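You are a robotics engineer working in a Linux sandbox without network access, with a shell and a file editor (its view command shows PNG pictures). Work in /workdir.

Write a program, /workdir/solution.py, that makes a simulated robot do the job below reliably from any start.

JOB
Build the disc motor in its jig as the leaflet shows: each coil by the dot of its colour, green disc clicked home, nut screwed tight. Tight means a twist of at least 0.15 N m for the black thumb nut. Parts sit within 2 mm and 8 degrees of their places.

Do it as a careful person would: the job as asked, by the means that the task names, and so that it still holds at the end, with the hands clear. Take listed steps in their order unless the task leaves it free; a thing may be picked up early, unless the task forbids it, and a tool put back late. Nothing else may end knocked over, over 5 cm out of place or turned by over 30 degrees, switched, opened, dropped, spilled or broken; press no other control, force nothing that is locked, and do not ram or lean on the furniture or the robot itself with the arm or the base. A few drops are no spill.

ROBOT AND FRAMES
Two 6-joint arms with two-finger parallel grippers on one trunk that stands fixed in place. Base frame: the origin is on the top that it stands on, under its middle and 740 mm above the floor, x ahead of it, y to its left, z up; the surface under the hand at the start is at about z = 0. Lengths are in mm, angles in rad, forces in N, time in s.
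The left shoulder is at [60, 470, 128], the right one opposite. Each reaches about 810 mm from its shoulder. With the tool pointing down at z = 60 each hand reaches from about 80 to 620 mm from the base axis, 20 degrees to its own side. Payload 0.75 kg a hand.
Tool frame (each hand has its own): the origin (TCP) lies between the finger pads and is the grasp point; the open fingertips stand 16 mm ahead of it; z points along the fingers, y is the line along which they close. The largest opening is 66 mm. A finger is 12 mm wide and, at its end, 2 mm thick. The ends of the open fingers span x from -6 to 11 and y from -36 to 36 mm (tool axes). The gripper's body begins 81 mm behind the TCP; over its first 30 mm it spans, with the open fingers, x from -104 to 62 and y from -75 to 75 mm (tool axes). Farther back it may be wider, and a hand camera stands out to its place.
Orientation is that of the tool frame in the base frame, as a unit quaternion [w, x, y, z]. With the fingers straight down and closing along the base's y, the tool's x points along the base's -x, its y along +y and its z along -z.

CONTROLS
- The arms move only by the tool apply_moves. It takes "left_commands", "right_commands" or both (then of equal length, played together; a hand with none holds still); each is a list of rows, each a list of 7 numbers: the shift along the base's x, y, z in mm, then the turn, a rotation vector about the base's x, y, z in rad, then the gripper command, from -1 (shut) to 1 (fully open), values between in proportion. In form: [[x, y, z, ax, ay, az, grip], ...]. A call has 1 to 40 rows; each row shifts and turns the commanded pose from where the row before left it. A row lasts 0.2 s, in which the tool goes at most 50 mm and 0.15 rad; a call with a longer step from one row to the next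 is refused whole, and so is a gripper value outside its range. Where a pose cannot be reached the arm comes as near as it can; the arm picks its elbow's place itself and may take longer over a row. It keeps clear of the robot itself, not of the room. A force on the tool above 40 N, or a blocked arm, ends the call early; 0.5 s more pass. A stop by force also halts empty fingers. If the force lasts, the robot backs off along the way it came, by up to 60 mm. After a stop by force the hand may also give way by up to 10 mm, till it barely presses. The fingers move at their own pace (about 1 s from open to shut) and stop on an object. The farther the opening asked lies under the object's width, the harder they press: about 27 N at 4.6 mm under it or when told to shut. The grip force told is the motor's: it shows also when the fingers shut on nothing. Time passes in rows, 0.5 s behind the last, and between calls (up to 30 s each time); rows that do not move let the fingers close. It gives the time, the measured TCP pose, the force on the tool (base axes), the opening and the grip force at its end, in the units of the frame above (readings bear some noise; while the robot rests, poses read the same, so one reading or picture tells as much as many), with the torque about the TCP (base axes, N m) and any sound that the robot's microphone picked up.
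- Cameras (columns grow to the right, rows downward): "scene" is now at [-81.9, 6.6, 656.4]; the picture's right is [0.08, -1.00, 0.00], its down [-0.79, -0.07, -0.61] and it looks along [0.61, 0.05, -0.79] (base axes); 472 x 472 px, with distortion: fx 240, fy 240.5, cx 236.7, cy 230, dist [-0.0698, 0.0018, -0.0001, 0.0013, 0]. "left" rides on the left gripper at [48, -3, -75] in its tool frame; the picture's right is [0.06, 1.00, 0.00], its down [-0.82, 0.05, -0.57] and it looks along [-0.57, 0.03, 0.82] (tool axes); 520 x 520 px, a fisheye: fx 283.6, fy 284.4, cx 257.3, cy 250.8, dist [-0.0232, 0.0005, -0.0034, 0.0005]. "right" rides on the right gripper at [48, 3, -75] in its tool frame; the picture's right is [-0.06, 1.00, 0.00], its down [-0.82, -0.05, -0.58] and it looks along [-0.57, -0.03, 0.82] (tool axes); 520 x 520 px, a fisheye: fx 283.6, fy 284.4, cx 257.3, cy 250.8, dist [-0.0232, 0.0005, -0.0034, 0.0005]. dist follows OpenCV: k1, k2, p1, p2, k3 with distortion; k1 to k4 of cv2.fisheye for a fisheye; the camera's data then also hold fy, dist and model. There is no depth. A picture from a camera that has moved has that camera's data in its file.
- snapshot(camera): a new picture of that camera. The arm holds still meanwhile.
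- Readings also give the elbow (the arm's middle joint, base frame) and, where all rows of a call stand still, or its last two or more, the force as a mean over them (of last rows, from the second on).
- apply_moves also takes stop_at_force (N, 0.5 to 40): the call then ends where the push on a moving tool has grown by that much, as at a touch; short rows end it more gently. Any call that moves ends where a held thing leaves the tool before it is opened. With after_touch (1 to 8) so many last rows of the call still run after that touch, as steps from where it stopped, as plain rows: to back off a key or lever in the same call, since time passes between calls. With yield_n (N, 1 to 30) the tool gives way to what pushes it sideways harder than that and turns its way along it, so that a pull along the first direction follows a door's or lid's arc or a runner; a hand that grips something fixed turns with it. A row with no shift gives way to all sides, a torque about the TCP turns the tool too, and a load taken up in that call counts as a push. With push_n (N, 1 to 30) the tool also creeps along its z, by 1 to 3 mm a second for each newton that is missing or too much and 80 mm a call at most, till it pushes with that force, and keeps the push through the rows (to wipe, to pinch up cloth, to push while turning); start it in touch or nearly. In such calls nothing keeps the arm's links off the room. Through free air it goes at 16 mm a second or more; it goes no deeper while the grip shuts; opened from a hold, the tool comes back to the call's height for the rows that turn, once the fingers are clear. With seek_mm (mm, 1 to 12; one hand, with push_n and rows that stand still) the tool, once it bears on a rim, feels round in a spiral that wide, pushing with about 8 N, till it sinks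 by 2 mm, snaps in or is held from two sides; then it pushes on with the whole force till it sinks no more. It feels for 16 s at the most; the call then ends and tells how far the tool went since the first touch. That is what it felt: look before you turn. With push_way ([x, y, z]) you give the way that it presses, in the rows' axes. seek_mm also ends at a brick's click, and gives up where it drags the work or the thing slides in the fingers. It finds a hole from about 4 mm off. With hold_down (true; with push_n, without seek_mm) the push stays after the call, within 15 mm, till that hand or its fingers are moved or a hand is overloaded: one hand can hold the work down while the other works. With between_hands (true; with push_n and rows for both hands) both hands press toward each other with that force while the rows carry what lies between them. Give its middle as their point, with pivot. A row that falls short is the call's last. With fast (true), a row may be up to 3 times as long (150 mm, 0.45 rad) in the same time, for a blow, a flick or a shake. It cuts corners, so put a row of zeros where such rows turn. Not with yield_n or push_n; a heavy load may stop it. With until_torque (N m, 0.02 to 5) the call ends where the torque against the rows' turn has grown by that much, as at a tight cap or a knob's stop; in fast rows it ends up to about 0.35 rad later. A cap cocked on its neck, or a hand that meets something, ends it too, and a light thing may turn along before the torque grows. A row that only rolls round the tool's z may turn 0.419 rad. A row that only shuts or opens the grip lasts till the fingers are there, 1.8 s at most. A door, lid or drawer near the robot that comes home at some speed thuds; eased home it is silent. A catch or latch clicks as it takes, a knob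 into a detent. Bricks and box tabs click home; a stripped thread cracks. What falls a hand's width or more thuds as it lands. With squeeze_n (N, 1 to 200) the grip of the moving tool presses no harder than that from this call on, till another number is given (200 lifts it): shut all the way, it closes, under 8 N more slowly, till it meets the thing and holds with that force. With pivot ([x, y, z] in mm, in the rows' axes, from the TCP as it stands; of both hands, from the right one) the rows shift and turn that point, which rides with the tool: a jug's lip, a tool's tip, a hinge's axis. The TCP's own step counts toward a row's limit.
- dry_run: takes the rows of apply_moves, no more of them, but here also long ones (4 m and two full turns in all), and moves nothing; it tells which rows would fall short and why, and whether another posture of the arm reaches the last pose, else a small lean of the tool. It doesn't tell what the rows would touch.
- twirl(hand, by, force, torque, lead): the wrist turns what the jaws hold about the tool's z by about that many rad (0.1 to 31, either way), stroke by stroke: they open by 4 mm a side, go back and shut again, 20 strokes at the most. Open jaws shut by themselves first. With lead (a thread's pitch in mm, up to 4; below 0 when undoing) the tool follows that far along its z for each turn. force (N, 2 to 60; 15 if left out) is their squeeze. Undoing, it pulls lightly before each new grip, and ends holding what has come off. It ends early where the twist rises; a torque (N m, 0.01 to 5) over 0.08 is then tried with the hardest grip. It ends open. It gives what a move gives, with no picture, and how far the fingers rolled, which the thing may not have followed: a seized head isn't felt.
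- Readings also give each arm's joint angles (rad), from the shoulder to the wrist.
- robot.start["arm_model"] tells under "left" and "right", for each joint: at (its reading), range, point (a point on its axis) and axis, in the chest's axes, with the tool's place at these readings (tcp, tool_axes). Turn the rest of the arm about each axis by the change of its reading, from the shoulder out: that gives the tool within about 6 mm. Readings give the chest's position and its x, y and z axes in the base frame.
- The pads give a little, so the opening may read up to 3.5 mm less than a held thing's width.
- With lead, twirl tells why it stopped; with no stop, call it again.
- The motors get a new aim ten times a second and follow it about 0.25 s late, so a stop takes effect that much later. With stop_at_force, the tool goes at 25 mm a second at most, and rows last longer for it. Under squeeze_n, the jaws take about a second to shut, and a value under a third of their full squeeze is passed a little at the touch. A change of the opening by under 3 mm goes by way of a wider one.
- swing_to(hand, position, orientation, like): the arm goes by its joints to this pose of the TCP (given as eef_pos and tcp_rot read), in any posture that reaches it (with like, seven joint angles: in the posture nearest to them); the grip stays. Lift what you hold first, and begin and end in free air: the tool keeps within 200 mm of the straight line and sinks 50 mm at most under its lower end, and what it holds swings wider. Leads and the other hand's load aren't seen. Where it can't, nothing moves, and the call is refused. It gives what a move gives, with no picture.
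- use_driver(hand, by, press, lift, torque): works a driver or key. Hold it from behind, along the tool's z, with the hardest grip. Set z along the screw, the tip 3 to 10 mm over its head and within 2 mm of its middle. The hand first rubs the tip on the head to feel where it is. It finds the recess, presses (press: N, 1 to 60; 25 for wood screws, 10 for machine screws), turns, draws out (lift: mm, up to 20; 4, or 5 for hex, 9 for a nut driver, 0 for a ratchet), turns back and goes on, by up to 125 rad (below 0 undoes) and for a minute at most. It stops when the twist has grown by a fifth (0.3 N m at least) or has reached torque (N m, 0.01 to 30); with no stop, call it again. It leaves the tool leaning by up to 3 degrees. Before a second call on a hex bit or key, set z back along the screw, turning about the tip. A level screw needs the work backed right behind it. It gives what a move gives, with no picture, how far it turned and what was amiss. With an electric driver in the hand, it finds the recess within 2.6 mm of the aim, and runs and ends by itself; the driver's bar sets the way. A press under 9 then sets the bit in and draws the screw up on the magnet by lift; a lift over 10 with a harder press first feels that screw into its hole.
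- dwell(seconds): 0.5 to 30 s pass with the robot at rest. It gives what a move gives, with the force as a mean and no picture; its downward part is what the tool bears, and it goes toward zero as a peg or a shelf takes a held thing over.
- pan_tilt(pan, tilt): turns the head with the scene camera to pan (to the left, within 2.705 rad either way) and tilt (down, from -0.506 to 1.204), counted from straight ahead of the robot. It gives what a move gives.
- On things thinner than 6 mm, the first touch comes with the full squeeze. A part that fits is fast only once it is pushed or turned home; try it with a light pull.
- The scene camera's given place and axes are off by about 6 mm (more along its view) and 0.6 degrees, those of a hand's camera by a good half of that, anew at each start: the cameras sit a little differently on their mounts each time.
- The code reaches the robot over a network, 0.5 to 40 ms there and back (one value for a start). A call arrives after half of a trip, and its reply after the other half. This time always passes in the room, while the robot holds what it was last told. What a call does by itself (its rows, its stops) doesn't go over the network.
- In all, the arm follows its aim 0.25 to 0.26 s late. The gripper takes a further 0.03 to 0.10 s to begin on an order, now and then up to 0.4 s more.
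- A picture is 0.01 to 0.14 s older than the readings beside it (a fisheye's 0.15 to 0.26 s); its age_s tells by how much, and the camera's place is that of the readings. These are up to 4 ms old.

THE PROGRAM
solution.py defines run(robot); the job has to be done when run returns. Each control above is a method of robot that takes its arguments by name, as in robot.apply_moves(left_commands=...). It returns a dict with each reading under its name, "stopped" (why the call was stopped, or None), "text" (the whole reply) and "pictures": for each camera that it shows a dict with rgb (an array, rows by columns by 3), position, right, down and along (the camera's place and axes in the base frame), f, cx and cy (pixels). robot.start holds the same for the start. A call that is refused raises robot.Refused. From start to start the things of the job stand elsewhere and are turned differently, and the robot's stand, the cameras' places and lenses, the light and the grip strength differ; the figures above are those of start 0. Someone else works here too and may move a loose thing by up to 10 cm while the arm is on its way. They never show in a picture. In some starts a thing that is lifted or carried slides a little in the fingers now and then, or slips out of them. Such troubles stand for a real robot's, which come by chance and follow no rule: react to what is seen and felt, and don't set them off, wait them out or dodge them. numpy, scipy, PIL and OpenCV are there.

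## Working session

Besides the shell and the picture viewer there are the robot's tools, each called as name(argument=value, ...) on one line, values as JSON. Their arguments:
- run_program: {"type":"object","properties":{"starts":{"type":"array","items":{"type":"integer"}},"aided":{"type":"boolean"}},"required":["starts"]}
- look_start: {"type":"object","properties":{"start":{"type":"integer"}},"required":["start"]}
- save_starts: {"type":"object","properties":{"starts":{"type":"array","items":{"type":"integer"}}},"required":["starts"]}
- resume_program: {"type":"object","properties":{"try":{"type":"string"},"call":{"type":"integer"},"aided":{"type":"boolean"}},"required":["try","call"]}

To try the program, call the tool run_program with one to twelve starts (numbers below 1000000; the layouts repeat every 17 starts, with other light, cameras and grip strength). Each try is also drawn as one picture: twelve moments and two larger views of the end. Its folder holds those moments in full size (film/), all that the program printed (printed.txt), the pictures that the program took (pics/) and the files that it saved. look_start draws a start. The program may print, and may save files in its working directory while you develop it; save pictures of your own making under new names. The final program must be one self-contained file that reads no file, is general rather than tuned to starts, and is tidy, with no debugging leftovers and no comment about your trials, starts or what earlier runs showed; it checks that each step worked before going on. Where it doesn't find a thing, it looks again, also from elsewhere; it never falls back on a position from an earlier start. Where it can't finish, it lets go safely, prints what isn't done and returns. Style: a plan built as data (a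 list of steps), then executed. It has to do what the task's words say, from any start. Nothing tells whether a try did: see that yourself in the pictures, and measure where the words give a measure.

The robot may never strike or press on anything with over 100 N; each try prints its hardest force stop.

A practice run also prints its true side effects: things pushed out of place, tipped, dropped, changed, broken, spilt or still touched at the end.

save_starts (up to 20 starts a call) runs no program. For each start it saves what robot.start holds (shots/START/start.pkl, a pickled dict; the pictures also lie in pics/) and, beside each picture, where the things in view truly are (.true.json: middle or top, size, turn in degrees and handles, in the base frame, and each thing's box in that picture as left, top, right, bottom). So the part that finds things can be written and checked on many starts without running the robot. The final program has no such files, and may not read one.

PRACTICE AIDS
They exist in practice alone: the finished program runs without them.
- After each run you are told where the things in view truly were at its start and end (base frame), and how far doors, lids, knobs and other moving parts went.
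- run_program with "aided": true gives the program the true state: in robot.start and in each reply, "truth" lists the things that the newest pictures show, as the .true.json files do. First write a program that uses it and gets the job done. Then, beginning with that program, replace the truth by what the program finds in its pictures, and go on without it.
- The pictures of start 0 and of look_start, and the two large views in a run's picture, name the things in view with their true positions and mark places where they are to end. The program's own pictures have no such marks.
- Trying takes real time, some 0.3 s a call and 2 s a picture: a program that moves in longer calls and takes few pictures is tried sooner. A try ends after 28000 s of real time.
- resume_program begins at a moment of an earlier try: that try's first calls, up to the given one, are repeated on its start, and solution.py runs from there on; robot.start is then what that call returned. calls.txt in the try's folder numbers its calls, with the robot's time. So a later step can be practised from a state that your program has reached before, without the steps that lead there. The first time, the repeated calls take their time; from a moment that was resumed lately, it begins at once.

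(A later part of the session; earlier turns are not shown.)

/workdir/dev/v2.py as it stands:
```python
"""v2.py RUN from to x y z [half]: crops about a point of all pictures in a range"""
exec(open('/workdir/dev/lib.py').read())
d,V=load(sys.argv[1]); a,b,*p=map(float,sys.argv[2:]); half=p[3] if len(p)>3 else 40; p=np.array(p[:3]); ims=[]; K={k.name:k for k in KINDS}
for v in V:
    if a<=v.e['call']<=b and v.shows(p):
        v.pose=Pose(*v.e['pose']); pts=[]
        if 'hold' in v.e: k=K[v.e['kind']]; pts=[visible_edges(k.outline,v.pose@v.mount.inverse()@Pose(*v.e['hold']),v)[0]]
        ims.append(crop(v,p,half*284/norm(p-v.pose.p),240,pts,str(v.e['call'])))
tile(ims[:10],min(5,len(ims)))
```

```bash
cd /workdir && cat src/65_search.py src/80_bench.py
```

```text
# ---------------------------------------------------------------- searching a picture for parts

def resting_ways(kind, spot, perches):
    """Lists of ways a part may lie near this spot, the likelier first; each way is its axes and its lowest level."""
    around = spot + circle(kind.radius + 8, 0, 16)[:, :3]
    floor = floor_height(around)
    levels = {*floor, *perches}
    rolls = [rot_z(roll) for roll in evenly(12 if kind.keyed else 1) / 2]
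    flips = (0, np.pi) if kind.small and not kind.reversible else (0,)

    def ways(directions, tilts, every=1, heights=levels):
        return [(rot_z(direction) @ rot_y(tilt * DEG + flip) @ roll, level) for flip in flips
                for direction in directions for tilt in tilts for roll in rolls[::every] for level in heights]

    flat = ways([0], [0])
    upright = len(flat) // (2 if kind.keyed else 1)
    yield flat[:upright]
    others = flat[upright:] + ways(evenly(10 * kind.small) / 2, [90], 3)
    if np.ptp(floor):
        downhill = heading((floor.mean() - floor) @ around)
        others += ways([downhill - wrap(downhill, np.pi / 2)], (28, 40, 52, 64) if kind.small else (8, 13), 1,
                       [floor.min()])
    yield others
    if max(levels) > BOARD_TOP:
        yield ways(evenly(12), (20, 45, 68) if kind.small else (10, 22), 3)


class Search:
    """Finds parts in one view: by their paint where to look, and by their outline what lies there and how."""
    RANGE = 320.0
    CELL = 2.5

    def __init__(self, view, obstacles, blockers=()):
        self.view, self.obstacles, self.blockers = view, obstacles, [(Pose(), SHAFT), *blockers]
        self.ground = ground_grid(np.arange(-330, 180, self.CELL), np.arange(-420, 420, self.CELL), 0)
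        self.ground[..., 2] = floor_height(self.ground) + 8
        self.pixels = view.project(self.ground)
        self.wanted = view.shows(self.ground)
        self.colours = opponent(view.smooth, 3)
        board = self.wanted & (floor_height(self.ground) == BOARD_TOP)
        if board.any():
            self.colours -= np.median(sample(self.colours, self.pixels[board]), 0)
        self.wanted &= norm(self.ground - view.pose.p) < min(self.RANGE, 1.9 * (view.pose.p[2] - BOARD_TOP))
        self.wanted[self.wanted] = obstacles.clutter.distance(self.ground[self.wanted]) > 0

    def leave_out_fittings(self):
        self.wanted &= (outside_box(self.ground, JIG_HALF) > 4) & (outside_box(self.ground - LABEL, LABEL_HALF) > 6)

    def leave_out(self, part):
        ground, eye = part.pose.inner(self.ground[self.wanted]), part.pose.inner(self.view.pose.p)
        self.wanted[self.wanted] = covered_share(1.2 * ground - 0.2 * eye, eye, part.kind.outline.cylinders, 5) == 0
        self.blockers.append(part.blocker)

    def spots(self, kind):
        """Wanted places that show more of the kind's paint than their surroundings do."""
        paint = sample(kind.paint.match(self.colours) * self.view.open, self.pixels)
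        near, wide = (cv2.GaussianBlur(paint, (0, 0), size * kind.radius / self.CELL) for size in (0.55, 1.5))
        density = near - 0.8 * wide
        while (density * self.wanted).max() > (0.05 if kind.keyed else 0.13):
            spot = self.ground.reshape(-1, 3)[(density * self.wanted).argmax()]
            density[norm(self.ground - spot) < 1.5 * kind.radius] = 0
            yield spot

    def paint_overlap(self, kind, pose):
        """How well the paint that is seen covers the paint that a part in this pose would show, from 0 to 1."""
        eye = pose.inner(self.view.pose.p)
        sight = unit(kind.middle - eye)
        aside = unit(np.cross(sight, (0.1, 0.2, 1)))
        window = shift_grid(aside, np.cross(sight, aside), kind.radius + 8, kind.radius / 11)
        behind = 2 * (kind.middle + window[norm(window) < kind.radius + 8]) - eye
        share = covered_share(behind, eye, kind.outline.cylinders, 0)
        hits = behind + np.where(share > 0, share, 0.5)[:, None] * (eye - behind)
        shown = unhidden(self.view, pose.outer(hits), self.blockers)
        expected = shown & (share > 0) & kind.paint.covers(*hits.T)
        seen = shown * kind.paint.match(sample(self.colours, self.view.project(pose.outer(hits))))
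        return (seen * expected).sum() / (np.maximum(seen, expected).sum() + 1)

    def fit(self, kind, guess):
        fit = fit_lying(kind, guess, self.view, self.blockers)
        return fit, (edge_agreement(kind.outline, fit.pose, self.view, self.blockers) + fit.support) / 2

    def confirm(self, kind, pose, reach=7):
        """The part that lies within a few millimetres of this pose, with the merit of its edges alone."""
        _, guess = best_shift(kind.outline, pose, self.view, shift_grid(*np.eye(3)[:2], reach, 0.7), self.blockers)
        fit, edges = self.fit(kind, guess)
        return Part(kind, fit.pose, edges)

    def judge(self, kind, guess):
        fit, edges = self.fit(kind, guess)
        paint = min(1, 0.45 + 0.85 * self.paint_overlap(kind, fit.pose))
        in_sight = min(1, 0.15 + np.mean(self.view.shows(fit.pose.outer(kind.skin))),
                       0.4 + fit.count / len(kind.outline.seen_from(fit.pose.inner(self.view.pose.p))))
        unusual = fit.pose.tilt > 110 * DEG if kind.keyed else abs(fit.pose.axis[2]) < 0.3
        return Part(kind, self.grounded(kind, fit.pose), edges * paint * in_sight ** 2 * (0.87 if unusual else 1))

    def grounded(self, kind, pose):
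        """The pose, slid along the line of sight onto the floor if it nearly rests on it."""
        foot = min(pose.outer(kind.skin), key=lambda point: point[2])
        height, sight = foot[2] - floor_height(foot), pose.p - self.view.pose.p
        return pose.shifted(-height * sight / sight[2]) if abs(height) < 5 else pose

    def face_evidence(self, kind, pose):
        """How much speaks for a part lying this way round; a view of its rim alone says nothing."""
        fit, _ = self.fit(kind, self.confirm(kind, pose).pose)
        facing = abs(pose.axis @ unit(pose.outer(kind.middle) - self.view.pose.p))
        return facing * (fit.evidence + 30 * self.paint_overlap(kind, fit.pose))

    def in_fingers(self, kind, tool, hold):
        """Fits a held part; it is taken to have slid or swung only if that explains the picture clearly better."""
        def fit(guess, spread):
            prior = stiffness(spread, tool.R)
            return fit_part(kind, guess, self.view, prior, (5, 4, 3, 2, 1.5, 1.5), self.blockers)

        def swung_by(angle, twist=0):
            swing = tool.R @ (0, angle, twist) * DEG
            if not kind.keyed:
                swing -= swing @ centred.axis * centred.axis
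            return centred.nudged(np.r_[0, 0, 0, swing]) @ middle.inverse()

        def worth(fit):
            return fit.evidence + 40 * min(self.paint_overlap(kind, fit.pose), 0.3)

        middle = Pose(np.mean(kind.grip_levels) * UP)
        centred = tool @ Pose((hold @ middle).p * [1, 0, 1], hold.R)
        guesses = [best_shift(kind.outline, swung_by(angle, twist), self.view,
                              shift_grid(tool.R[:, 0], tool.axis, reach, 0.7), self.blockers)[1]
                   for angle in range(-48, 49, 8) for twist, reach in ((0, 5), (0, 15), (-10, 15), (10, 15))]
        steady = fit(swung_by(0), [3, 1, 1.5, 0.005, 0.01, 0.04])
        swung = max((fit(guess, [3, 1, 2, 0.05, 0.1, 0.08]) for guess in guesses), key=worth)
        return swung if worth(swung) > worth(steady) + 8 else steady

    def identify(self, kind, spot):
        """The likeliest part of this kind in the line of sight to the spot."""
        def in_line(height):
            return eye + (spot - eye) * (height - eye[2]) / (spot - eye)[2]

        eye, found = self.view.pose.p, []
        shifts = shift_grid(*np.eye(3)[:2], 6 + 0.4 * kind.radius, norm(spot - eye) / 180)
        perches = [round(top) for x, y, radius, top in self.obstacles.columns
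                   if radius > 14 and norm(in_line(top + 5)[:2] - (x, y)) < radius + 5]
        for ways in resting_ways(kind, spot, perches):
            guesses = []
            for axes, level in ways:
                middle = in_line(level - ((kind.skin - kind.middle) @ axes[2]).min())
                pose = Pose(middle - axes @ kind.middle, axes)
                guesses.append(best_shift(kind.outline, pose, self.view, shifts, self.blockers))
            guesses.sort(key=lambda guess: -guess[0])
            guesses = sorted(guesses[:15], key=lambda guess: -guess[0] - 0.5 * self.paint_overlap(kind, guess[1]))
            found += [self.judge(kind, pose) for _, pose in guesses[:4]]
            if max(part.merit for part in found) > SURE:
                break
        return max(found, key=lambda part: part.merit)

    def parts(self, kinds):
        """The likely parts of these kinds."""
        for kind in kinds:
            for spot in self.spots(kind):
                part = self.identify(kind, spot)
                if part.merit > (SURE if kind.small else LIKELY):
                    self.leave_out(part)
                if part.merit > LIKELY:
                    yield part


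def way_round(kind, pose, searches):
    """Which of the pose's lookalikes the part's marks speak for."""
    return max((pose @ lookalike for lookalike in kind.lookalikes),
               key=lambda pose: sum(search.face_evidence(kind, pose) for search in searches))


def second_opinion(part, searches, kinds):
    """What lies about where the part was seen, as it suits all of these views best."""
    guesses = [part] + [search.identify(kind, spot) for kind in kinds if kind.small == part.kind.small
                        for search in searches for spot in search.spots(kind)
                        if norm(np.cross(unit(spot - search.view.pose.p), part.middle - spot)) < kind.radius + 10]
    opinions = []
    for guess in guesses:
        seen = [search.judge(guess.kind, search.confirm(guess.kind, guess.pose).pose) for search in searches]
        merits = [one.merit for one in seen]
        opinions.append(Part(guess.kind, seen[np.argmax(merits)].pose, np.mean(merits), examined=True))
    best = max(opinions, key=lambda opinion: opinion.merit)
    best.pose = way_round(best.kind, best.pose, searches)
    return best
# ---------------------------------------------------------------- looking round

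STATOR_VIEWS = ((0, 200), (-35, 165), (35, 165), (15, 180), (-20, 150), (50, 190), (-50, 190))
NEAR_STATIONS = [np.array([x, y, BOARD_TOP]) for y in (-190, -40, 110, 255) for x in (-110, 90)]
FAR_STATIONS = [np.array([x, y, BOARD_TOP]) for y in (-280, -120, 30, 180, 320) for x in (-220, -10, 140)]


class Bench:
    """The two arms, and what is known of the things before them."""

    def __init__(self, robot):
        self.robot = robot
        self.parts = []
        self.arms = []
        self.clutter = None
        self.lost_at = {kind: [PLATE_TOP * UP] for kind in KINDS}

    def set_up(self):
        scene = View(self.robot.start["pictures"]["scene"])
        board = match_stator(scene, (350, 0), 200, 3, np.arange(-12, 12.1, 3) * DEG)
        scene.pose = board.inverse() @ scene.pose
        self.clutter = Clutter(scene)
        arms = [Arm(self.robot, side, board.inverse()) for side in SIDES]
        self.arms = [arm for arm in arms if not arm.is_snagged()]
        for arm in list(self.arms):
            if not self.calibrate(arm):
                self.park(arm)
                self.arms.remove(arm)
        if not self.arms:
            raise Setback("neither hand is fit for the work")
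        for station in NEAR_STATIONS:
            self.look_over(station, 220)

    def others(self, without):
        return [part for part in self.parts
                if part is not without and part.merit > CREDIBLE and (part.mounted or self.still_loose(part.kind))]

    def obstacles(self, without=None):
        return Obstacles(self.clutter, self.others(without))

    def blockers(self, without):
        return [part.blocker for part in self.others(without)]

    def calibrate(self, arm):
        """Learns where the hand and its camera truly are, from three good sightings; tells whether it got them."""
        for count, (swing, distance) in enumerate(STATOR_VIEWS):
            view = self.look_at(arm, PLATE_TOP * UP, distance, swing * DEG)
            if not count:
                arm.mount = find_mount(view, arm.mount)
                view = arm.picture()
            self.sight_stator(arm, view, find_stator(view), SURE)
            if len(arm.calibration.sightings) == 3:
                return True
        return False

    def sight_stator(self, arm, view, guess, least, blockers=()):
        """Fits the stator to the view and, if the fit is good enough, learns from it where the hand is."""
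        fit = fit_outline(STATOR, guess, view, stiffness(3 * [4] + 3 * [0.03]), (5, 4, 3, 2, 1.2, 1.2), blockers)
        if fit.count < 80 or fit.support < least:
            return
        tool = fit.pose.inverse() @ arm.tool
        lever = np.eye(6)
        lever[:3, 3:] = np.cross(np.eye(3), tool.p).T
        covariance = 4 * np.linalg.inv(fit.information + stiffness(3 * [10] + 3 * [0.1]))
        arm.calibration.learn(arm.q, tool, lever @ covariance @ lever.T)
        view.pose = tool @ arm.mount

    def park(self, arm):
        place = Pose(arm.root + (240, -40 * arm.sign, 130), DOWN)
        if norm(arm.tool.p - place.p) > 40:
            self.travel(arm, place)

    def make_way(self, arm):
        for other in self.arms:
            if other is not arm:
                self.park(other)

    def travel(self, arm, tool, load=np.zeros((0, 3)), without=None, **options):
        """Up, across and down, no higher than the things in between ask."""
        def is_clear(q):
            return obstacles.distance(arm.calibration.tool(q).outer(skin)).min() > 10 and arm.clears_trunk(q)

        obstacles = self.obstacles(without)
        skin = np.vstack([gripper_skin(max(arm.opening, arm.grip)), load])
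        start = arm.tool
        for height in min(start.p[2], tool.p[2]) + np.arange(0, 200, 12):
            ends = [np.clip(arm.joints(end.raised(max(height - end.p[2], 0))), JOINT_LOW, JOINT_HIGH)
                    for end in (start, tool)]
            if all(map(is_clear, np.linspace(*ends, int(norm(ends[1] - ends[0]) / 0.03) + 2))):
                break
        rise = [start.raised(z - start.p[2]) for z in np.arange(start.p[2] + 20, height - 5, 20)]
        fall = [tool.raised(z - tool.p[2]) for z in np.arange(tool.p[2], height - 5, 20)[::-1]]
        path = [*map(arm.joints, rise), *ends, *map(arm.joints, fall)]
        arm.follow(np.clip(path, JOINT_LOW, JOINT_HIGH), **options)

    def viewpoint(self, arm, target, distance, swing, pitch=35 * DEG):
        """A tool pose from which the camera sees the target, as nearly as may be from this side."""
        obstacles, skin = self.obstacles(), gripper_skin(FULL_OPENING)
        changes = sorted(np.ndindex(13, 6, 4), key=lambda c: abs(c[0] - 6) + 1.1 * c[1] + 2.5 * c[2])
        for aside, lower, farther in changes:
            direction = heading(target - arm.root) + swing + (aside - 6) * 15 * DEG
            axes = leaning(direction, pitch + (6 * lower - 30) * DEG)
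            eye = target - distance * (1 + 0.25 * farther) * (axes @ (-0.5, 0, 0.866))
            tool = Pose(eye - axes @ arm.mount.p, axes)
            q = arm.joints(tool)
            if in_range(q) and arm.clears_trunk(q) and obstacles.distance(tool.outer(skin)).min() > 16:
                return tool
        return None

    def look_at(self, arm, target, distance, swing=0.0):
        tool = self.viewpoint(arm, target, distance, swing)
        if tool is None:
            raise Setback(f"the {arm.side} hand cannot get a view")
        self.make_way(arm)
        arm.grip = FULL_OPENING
        self.travel(arm, tool, rest=2)
        return arm.picture()

    def view_of(self, target, distance, swing):
        """A look at a place with the nearer arm that can, if any can."""
        for arm in sorted(self.arms, key=lambda arm: norm(arm.root - target)):
            with suppress(Setback):
                return self.look_at(arm, target, distance, swing)
        return None

    def search(self, view, thorough):
        """A search for parts not yet known for sure; a thorough one also covers the jig and the large parts."""
        search = Search(view, self.obstacles())
        if not thorough:
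            search.leave_out_fittings()
        for part in self.parts:
            if part.merit > SURE and (part.kind.small or not thorough):
                search.leave_out(part)
        return search

    def look_over(self, target, distance, swing=0.0, sought=None):
        """Takes note of the parts in view, or searches thoroughly for one kind."""
        if view := self.view_of(target, distance, swing):
            for part in self.search(view, bool(sought)).parts([sought] if sought else self.loose_kinds):
                self.take_note(part, LIKELY)

    def take_note(self, part, least):
        """Keeps a find unless a better one has its place; it counts for less at a place that has misled before."""
        misled = sum(norm((place - part.middle)[:2]) < 12 for place in self.lost_at[part.kind][1:])
        rivals = [other for other in self.parts if other.kind.small == part.kind.small
                  and norm(other.middle - part.middle) < (8 if other.mounted else 1.3 * part.kind.radius)]
        if part.merit > max([min(least + 0.02 * misled, SURE), *(other.merit for other in rivals)]):
            self.parts = [other for other in self.parts if other not in rivals] + [part]
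            self.note('seen', part.kind.name, part.middle, part.pose.tilt / DEG, part.merit, part.examined)

    @property
    def loose_kinds(self):
        return [kind for kind in KINDS if self.still_loose(kind)]

    def still_loose(self, kind):
        return sum(step.kind is kind for step in PLAN) - sum(part.kind is kind and part.mounted for part in self.parts)

    def candidates(self, kind):
        loose = [part for part in self.parts if part.kind is kind and not part.mounted]
        return sorted(loose, key=lambda part: -part.merit)[:self.still_loose(kind)]

    def lose(self, part, place):
        self.parts = [other for other in self.parts if other is not part]
        self.lost_at[part.kind].append(np.array([*place[:2], floor_height(place) + 8]))

    def examine(self, part):
        """Looks closely, from two sides, at a part that is doubtful or lies awkwardly, and finds it anew."""
        self.lose(part, part.middle)
        views = [self.view_of(part.middle, 120 + part.kind.radius, swing * DEG) for swing in (-35, 35)]
        if searches := [self.search(view, thorough=True) for view in views if view]:
            self.take_note(second_opinion(part, searches, self.loose_kinds), PRESENT)

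    def find(self, kind):
        """The loose parts of this kind; while one is missing, looks where it went astray and then everywhere."""
        last = self.lost_at[kind][-1]
        looks = [(last, 190, 0), (last, 190, 45 * DEG)]
        for stations, swing in ((NEAR_STATIONS, -20 * DEG), (FAR_STATIONS, 20 * DEG)):
            looks += [(station, 210, swing) for station in sorted(stations, key=lambda station: norm(station - last))]
        for _ in range(len(looks) + 8):
            parts = self.candidates(kind)
            if doubtful := [part for part in parts if not part.trusted]:
                self.examine(doubtful[0])
            elif sum(part.merit > CREDIBLE for part in parts) < self.still_loose(kind) and looks:
                self.look_over(*looks.pop(0), kind)
        if not self.candidates(kind):
            raise Setback(f"no loose {kind.name} is to be seen")
        return self.candidates(kind)
```

```bash
cd /workdir && cat src/20_kit.py src/60_room.py; cat dev/g3.py; cat dev/lib.py
```

```text
# ---------------------------------------------------------------- the kit

BOARD_HALF = np.array([140.0, 275.0])
BOARD_TOP = 15.0
LABEL = np.array([-127.0, 0.0, BOARD_TOP])
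LABEL_HALF = np.array([7.0, 45.0])
JIG_HALF = 74.0
PLATE_TOP = 25.0
SHAFT_TOP = 101.0
POST_TOP = 43.0
POST_RING = 40.0
DOT_RING = 59.2
POSTS = [(colour, (60 * i - 90) * DEG) for i, colour in enumerate(2 * ("red", "yellow", "blue"))]
SHAFT = ((11.0, PLATE_TOP, 43.5), (7.9, 43.5, 52.5), (4.9, 52.5, 89.5), (2.8, 89.5, 100.0))


def on_ring(radius, angle, z):
    return np.array([radius * np.cos(angle), radius * np.sin(angle), z])


STATOR = Outline(np.vstack(
    [circle(5.2, PLATE_TOP + 0.2, 16, on_ring(DOT_RING, angle, 0)) for _, angle in POSTS]
    + [circle(2.6, PLATE_TOP + 0.2, 8, (x, y)) for x in (-57, 57) for y in (-57, 57)]
    + [circle(49.9, PLATE_TOP + 0.2, 60), circle(28.3, PLATE_TOP + 0.2, 30), rectangle(JIG_HALF, JIG_HALF, 23, 16)]),
    SHAFT)


def outside_box(points, half):
    return (np.abs(points[..., :2]) - half).max(-1)


def floor_height(points):
    points = np.asarray(points)
    return np.select([outside_box(points, JIG_HALF) < 0, outside_box(points, BOARD_HALF) < 0], [PLATE_TOP, BOARD_TOP])


@dataclass
class Paint:
    """A colour as it differs from the board's, how widely it varies, and which points of a part bear it."""
    colour: tuple
    spread: tuple
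    covers: Callable

    def match(self, colours):
        return np.clip(3.5 - 3 * norm((colours - np.float32(self.colour)) / np.float32(self.spread)), 0, 1)


@dataclass(eq=False)
class Kind:
    """A sort of part.  Its frame lies in the middle of its underside, with z along its axis."""
    name: str
    outline: Outline
    paint: Paint
    grip_width: float
    grip_levels: tuple
    keyed: bool = False
    reversible: bool = False

    @cached_property
    def radius(self):
        return max(radius for radius, _, _ in self.outline.cylinders)

    @property
    def small(self):
        return self.radius < 20

    @cached_property
    def middle(self):
        return (self.outline.cylinders[0][1] + self.outline.cylinders[-1][2]) / 2 * UP

    @cached_property
    def skin(self):
        return np.vstack([circle(radius, z, 8 + int(radius / 3))[:, :3]
                          for radius, *levels in self.outline.cylinders for z in levels])

    @cached_property
    def lookalikes(self):
        """The turns that leave its shape as it is and show only in its marks; the first is no turn."""
        flips = (0, np.pi) if self.small and not self.reversible else (0,)
        return [Pose(self.middle, rot_x(flip) @ rot_z(roll)) @ Pose(-self.middle)
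                for flip in flips for roll in ((0, np.pi / 2) if self.keyed else (0,))]

    def lowest(self, pose):
        return pose.outer(self.skin)[:, 2].min()

    def width_in(self, hold):
        """Its width between the fingers, which hold it by its flanks or by its faces."""
        return self.grip_width if abs(hold.axis[1]) < 0.7 else np.ptp(self.grip_levels)


def rings(count, *circles):
    return np.vstack([circle(radius, z, count, *centre) for radius, z, *centre in circles])


def outside(radius):
    return lambda x, y, z: np.hypot(x, y) > radius


def turned_outline(cylinders, more):
    rims = [circle(radius, z, int(8 * radius ** 0.6)) for radius, *levels in cylinders for z in levels]
    return Outline(np.vstack([*rims, more]), cylinders)


def coil(name, colour, spread):
    edges = [rounded(13, 12, 9, 18.2), rounded(13, 12, 9, 0.5), circle(10.8, 4, 30), rectangle(11.9, 5.33, 19, 8),
             rectangle(4, 4, 19, 4), rectangle(4, 4, 0, 4), rings(10, (2.8, 19.1, (0, 8.6)), (2.8, 19.1, (0, -8.6)))]
    outline = Outline(np.vstack(edges), ((12, 0, 1.5), (10.8, 1.5, 17.3), (12, 17.3, 18.8)))
    paint = Paint(colour, spread, lambda x, y, z: (abs(z - 9.5) < 5.5) | (z > 18) & (np.hypot(x, abs(y) - 8.6) < 2.8))
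    return Kind(name, outline, paint, 26, (0, 19), keyed=True)


COILS = {"red": coil("red coil", (-0.4, 1.1, 0.68), (2, 0.7, 0.6)),
         "yellow": coil("yellow coil", (0, 0.24, 1.4), (2, 0.35, 0.75)),
         "blue": coil("blue coil", (-0.4, -0.35, -0.73), (2, 0.38, 0.48))}
DISC = Kind("green disc",
            turned_outline(((52.5, 0, 3.7), (15, 3.7, 12.8)),
                           rings(24, (8.5, 12.8), *((radius, 3.7) for radius in (29, 31, 37, 39, 45, 47)))),
            Paint((-0.2, -0.35, 0.35), (1.2, 0.55, 0.25), outside(15.5)), 30, (3.7, 13))
BEARING = Kind("bearing", turned_outline(((12.75, 0.2, 8.7),), rings(20, (5.25, 8.7), (5.25, 0.2))),
               Paint((0.2, 0.09, 0.14), (0.9, 0.07, 0.1), outside(5.3)), 26, (0, 9), reversible=True)
ROTOR = Kind("rotor", turned_outline(((52.6, 0, 8), (22, 8, 33.7)), circle(5.3, 33.7, 20)),
             Paint((-0.2, 0.16, 0.26), (0.9, 0.07, 0.09), outside(22.5)), 44, (16, 34))
COLLAR = Kind("collar", turned_outline(((10.9, 0.3, 8.7),), rings(20, (5.3, 8.7), (5.3, 0.3))),
              Paint((-0.1, 0.18, 0.8), (1.5, 0.32, 0.36), outside(4)), 22, (0, 9), reversible=True)
NUT = Kind("nut", turned_outline(((13, 0.5, 13.1),), circle(2.9, 0.5, 24)),
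           Paint((-0.8, 0.085, 0.12), (0.7, 0.07, 0.09), lambda x, y, z: (z > 1) | (np.hypot(x, y) > 2.9)),
           28, (0, 13))
KINDS = (DISC, ROTOR, COLLAR, *COILS.values(), BEARING, NUT)


# ---------------------------------------------------------------- the plan

@dataclass
class Step:
    """One part to mount.

    It goes over a post or the shaft, whose top is the mouth.  From the `guided` height above its
    seat downward it can no longer miss its way.
    """
    kind: Kind
    seat: Pose
    mouth: float
    guided: float
    fastening: str = "rest"

    @property
    def entry(self):
        return self.mouth - self.seat.p[2]

    def offset(self, pose):
        return pose.outer(self.kind.middle) - self.seat.outer(self.kind.middle)

    def is_aligned(self, pose):
        askew = wrap(heading((self.seat.inverse() @ pose).R[:, 0]), np.pi) * self.kind.keyed
        return pose.tilt < 8 * DEG and abs(askew) < 20 * DEG

    def seats(self, pose):
        return norm(self.offset(pose)) < 4.5 and self.is_aligned(pose)

    def guides(self, pose):
        """Whether a part in this pose is on its way in; one that may be fast already gets the benefit of the doubt."""
        x, y, z = self.offset(pose)
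        if self.fastening == "rest":
            return np.hypot(x, y) < 4 and z < self.guided + 1 and self.is_aligned(pose)
        return np.hypot(x, y) < 7 and z < self.guided + 3


PLAN = [
    *(Step(COILS[colour], Pose(on_ring(POST_RING, angle, PLATE_TOP), rot_z(angle)), POST_TOP, 14)
      for colour, angle in POSTS),
    Step(DISC, Pose(44.2 * UP), SHAFT_TOP, 4, "click"),
    Step(BEARING, Pose(57.2 * UP), SHAFT_TOP, 12),
    Step(ROTOR, Pose(48.2 * UP), SHAFT_TOP, 8),
    Step(COLLAR, Pose(82.2 * UP), SHAFT_TOP, 4),
    Step(NUT, Pose(91.2 * UP), SHAFT_TOP, 7.2, "screw"),
]
# ---------------------------------------------------------------- what stands where

LEAFLET_FOOT = 166.0
LEAFLET_NORMAL = unit((-2.1, 0, 1))
PRESENT = 0.3
CREDIBLE = 0.41
LIKELY = 0.45
SURE = 0.63


def leaning(direction, lean):
    """Tool axes: the camera looks toward `direction`, and the fingers point that way by `lean`."""
    return rot_z(direction) @ rot_y(-lean) @ DOWN


@lru_cache(maxsize=64)
def gripper_skin(opening):
    levels = TIP - np.array([0, 4, 9, 15, 22, 30, 40, 52, 66, 82])
    return np.vstack([finger_points(opening, levels).reshape(-1, 3), GRIPPER_BODY])


@dataclass(eq=False)
class Part:
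    """A part as it was last seen; the merit tells how well it matched the picture."""
    kind: Kind
    pose: Pose
    merit: float = 0.0
    examined: bool = False
    mounted: bool = False

    @property
    def middle(self):
        return self.pose.outer(self.kind.middle)

    @property
    def trusted(self):
        """Whether it needs no closer look; the nut's two faces differ too little from afar."""
        return self.examined or self.merit > SURE and self.pose.tilt < 20 * DEG and self.kind is not NUT

    @property
    def blocker(self):
        return self.pose, self.kind.outline.cylinders

    def columns(self):
        """Upright cylinders (x, y, radius, top) that enclose it."""
        slant = norm(self.pose.axis[:2])
        for radius, bottom, top in self.kind.outline.cylinders:
            x, y, z = self.pose.outer((bottom + top) / 2 * UP)
            half = (top - bottom) / 2
            yield x, y, np.hypot(radius, slant * half), z + radius * slant + half * abs(self.pose.axis[2])


class Clutter:
    """Whatever bulky lies on the table beside the board, taken to be a steep heap of some height."""
    CELL = 5.0
    CORNER = np.array([-450.0, -700.0])
    SLOPE = 2.0
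    TOP = 150.0

    def __init__(self, scene):
        points = ground_grid(*(np.arange(low, -low, self.CELL) for low in self.CORNER), 0)
        tint = cv2.blur(opponent(scene.colours(points))[..., 1:], (3, 3))
        beside = np.abs(points[..., 1]) > BOARD_HALF[1] + 20
        table = np.median(tint[~beside & (points[..., 0] < -BOARD_HALF[0])], 0)
        covered = beside & scene.shows(points) & (norm(tint - table) > 0.2)
        self.covered = ndimage.binary_opening(covered, np.ones((9, 9)))
        self.aside = self.CELL * (ndimage.distance_transform_edt(~self.covered)
                                  - ndimage.distance_transform_edt(self.covered))

    def distance(self, points):
        aside = ndimage.map_coordinates(self.aside, (points[:, :2] - self.CORNER).T / self.CELL, order=1, mode="nearest")
        return np.maximum((points[:, 2] + self.SLOPE * aside) / np.hypot(1, self.SLOPE), points[:, 2] - self.TOP)


class Obstacles:
    """The fixed things, the clutter and the given parts."""

    def __init__(self, clutter, parts):
        columns = [(0, 0, radius, top + 1) for radius, _, top in SHAFT]
        columns += [(*on_ring(POST_RING, angle, 5), POST_TOP) for _, angle in POSTS]
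        self.columns = np.array(columns + [column for part in parts for column in part.columns()])
        self.clutter = clutter

    def distance(self, points):
        z = points[:, 2]
        return np.min([column_distance(points, self.columns), z, self.clutter.distance(points),
                       gap(outside_box(points, BOARD_HALF), z - BOARD_TOP),
                       gap(outside_box(points, JIG_HALF), z - PLATE_TOP),
                       (points - (LEAFLET_FOOT, 0, 0)) @ LEAFLET_NORMAL], 0)
exec(open('/workdir/dev/lib.py').read())
import os,re
K={k.name:k for k in KINDS}; ob=Obstacles(clutter_of(1),[])
def one(r):
    d=pickle.load(open(r+'/log.pkl','rb')); E={e['call']:e for e in d['log']}; out=[]
    for l in open(r+'/notes.txt'):
        m=re.match(r'\s*(\d+) (check) ',l)
        if m and int(m[1]) in E and 'hold' in E[int(m[1])]:
            e=E[int(m[1])]; k=K[e['kind']]
            if len(k.lookalikes)<2: continue
            v=View(e['picture']); v.pose=Pose(*e['pose']); mo=Pose(*e['mount']); mask_gripper(v,mo,e['opening']); P=v.pose@mo.inverse()@Pose(*e['hold'])
            s=Search(v,ob); ev=np.array([s.face_evidence(k,P@L) for L in k.lookalikes]); facing=1; mg=ev[1:].max()-ev[0]
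            out.append((m[2],k.keyed,facing,mg,crop(v,P.outer(k.middle),60,150,text=f"{r[-11:]} {m[1]}\n{m[2]} {mg:.0f} {ev.argmax()} f{facing:.1f}") if mg>-5 else None))
    return out
import multiprocessing as mp
with mp.Pool(2) as P: R=sum(P.map(one,[r for a in sys.argv[1:] for r in sorted(glob.glob('/workdir/runs/'+a))]),[])
for w in ('check','hover','held'):
    for kd in (1,0):
        a=[r[3] for r in R if r[0]==w and r[1]==kd]
        if a: print(w,kd,len(a),np.percentile(a,[5,50,80,90,95,100]))
print(np.percentile([r[2] for r in R],[0,5,10,20,30,50]))
ims=[r[4] for r in sorted(R,key=lambda r:-r[3]*r[2]) if r[4] is not None]; print(len(ims))
if ims: tile(ims[:40],10)
import glob,pickle,json,sys,time
for _f in sorted(glob.glob('/workdir/src/[0-9]*.py')): exec(compile(open(_f).read(),_f,'exec'))
np.set_printoptions(precision=2, suppress=True, linewidth=200)
def tile(ims,cols,out='/workdir/pics/m1.png'):
    h=max(m.shape[0] for m in ims); w=max(m.shape[1] for m in ims)
    W=np.zeros((h*((len(ims)+cols-1)//cols),w*cols,3),np.uint8)
    for i,m in enumerate(ims):
        if m.ndim==2: m=np.repeat(m[...,None],3,2)
        W[i//cols*h:i//cols*h+m.shape[0],i%cols*w:i%cols*w+m.shape[1]]=np.clip(m,0,255)
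    cv2.imwrite(out,W[...,::-1])
def crop(view,centre,half=50,size=250,pts=(),text='',gamma=0.8):
    c=view.project(centre) if len(centre)==3 else np.array(centre,float); k=size/(2*half)
    M=np.array([[-k,0,size/2+k*c[0]],[0,-k,size/2+k*c[1]]])
    m=cv2.warpAffine((255*(view.rgb/255)**gamma).astype(np.uint8),M,(size,size),flags=cv2.INTER_CUBIC)
    for P,col in zip(pts,[(255,0,255),(0,255,0),(0,255,255)]):
        for u in view.project(P)@M[:,:2].T+M[:,2]:
            if abs(u).max()<2000: cv2.circle(m,(int(u[0]*16),int(u[1]*16)),9,col,-1,cv2.LINE_AA,4)
    for i,t in enumerate(text.split('\n')): cv2.putText(m,t,(2,11+12*i),0,0.38,(255,255,0),1,cv2.LINE_AA)
    return m
def load(run):
    d=pickle.load(open(glob.glob(f'/workdir/runs/{run}/log.pkl')[0],'rb')); V=[]
    for e in d['log']:
        v=View(e['picture']); v.pose=Pose(*e.get('fit',e['late'])); v.mount=Pose(*e['mount']); mask_gripper(v,v.mount,e['opening']); v.e=e; v.tag=e['tag']; v.tool=v.pose@v.mount.inverse(); V.append(v)
    return d,V
def D6(e): return e*[1,1,1,57.3,57.3,57.3]
NAMES = {'red motor coil': COILS['red'], 'yellow motor coil': COILS['yellow'], 'blue motor coil': COILS['blue'], 'steel thrust bearing': BEARING,
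         'motor rotor': ROTOR, 'brass collar': COLLAR, 'green contact disc': DISC, 'black thumb nut': NUT}
def truths(d,v):
    S=np.array([t for t in d['truth'] if t['name']=='motor stator'][0]['centre'])*[1,1,0]
    return [dict(t,c=t['centre']-S,kind=NAMES[t['name']]) for t in v.e['truth'] if t['name'] in NAMES]
def clutter_of(s):
    st=pickle.load(open(f'/workdir/shots/{int(s)%17}/start.pkl','rb')); v=View(st['pictures']['scene'])
    board=match_stator(v,(350,0),200,3,np.arange(-12,12.1,3)*DEG); v.pose=board.inverse()@v.pose; return Clutter(v)
ORDER=[DISC,ROTOR,COLLAR,*COILS.values(),BEARING,NUT]
def bench_of(run,call=None):
    S=pickle.load(open(f'/workdir/runs/{run}/states.pkl','rb')); s=S[min(S,key=lambda k:abs(k-(call or 0)))]
    b=Bench(None); b.clutter=Clutter.__new__(Clutter); b.clutter.aside=s['aside'].astype(float); b.calls=list(S)
    for x in s['arms']:
        a=Arm.__new__(Arm); a.side=x['side']; a.sign=SIDES[a.side]; a.shoulder=SHOULDER*[1,a.sign,1]; a.calibration=Calibration(Pose(*x['sh'])); a.calibration.values=x['v']; a.mount=Pose(*x['mount']); b.arms.append(a)
    b.parts=[Part([k for k in KINDS if k.name==n][0],Pose(*p),*r) for n,p,*r in s['parts']]
    return b
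```

```bash
cd /workdir && python dev/v2.py 032_start48 196 225 0 40 35 35
```

```text
(no output)
```

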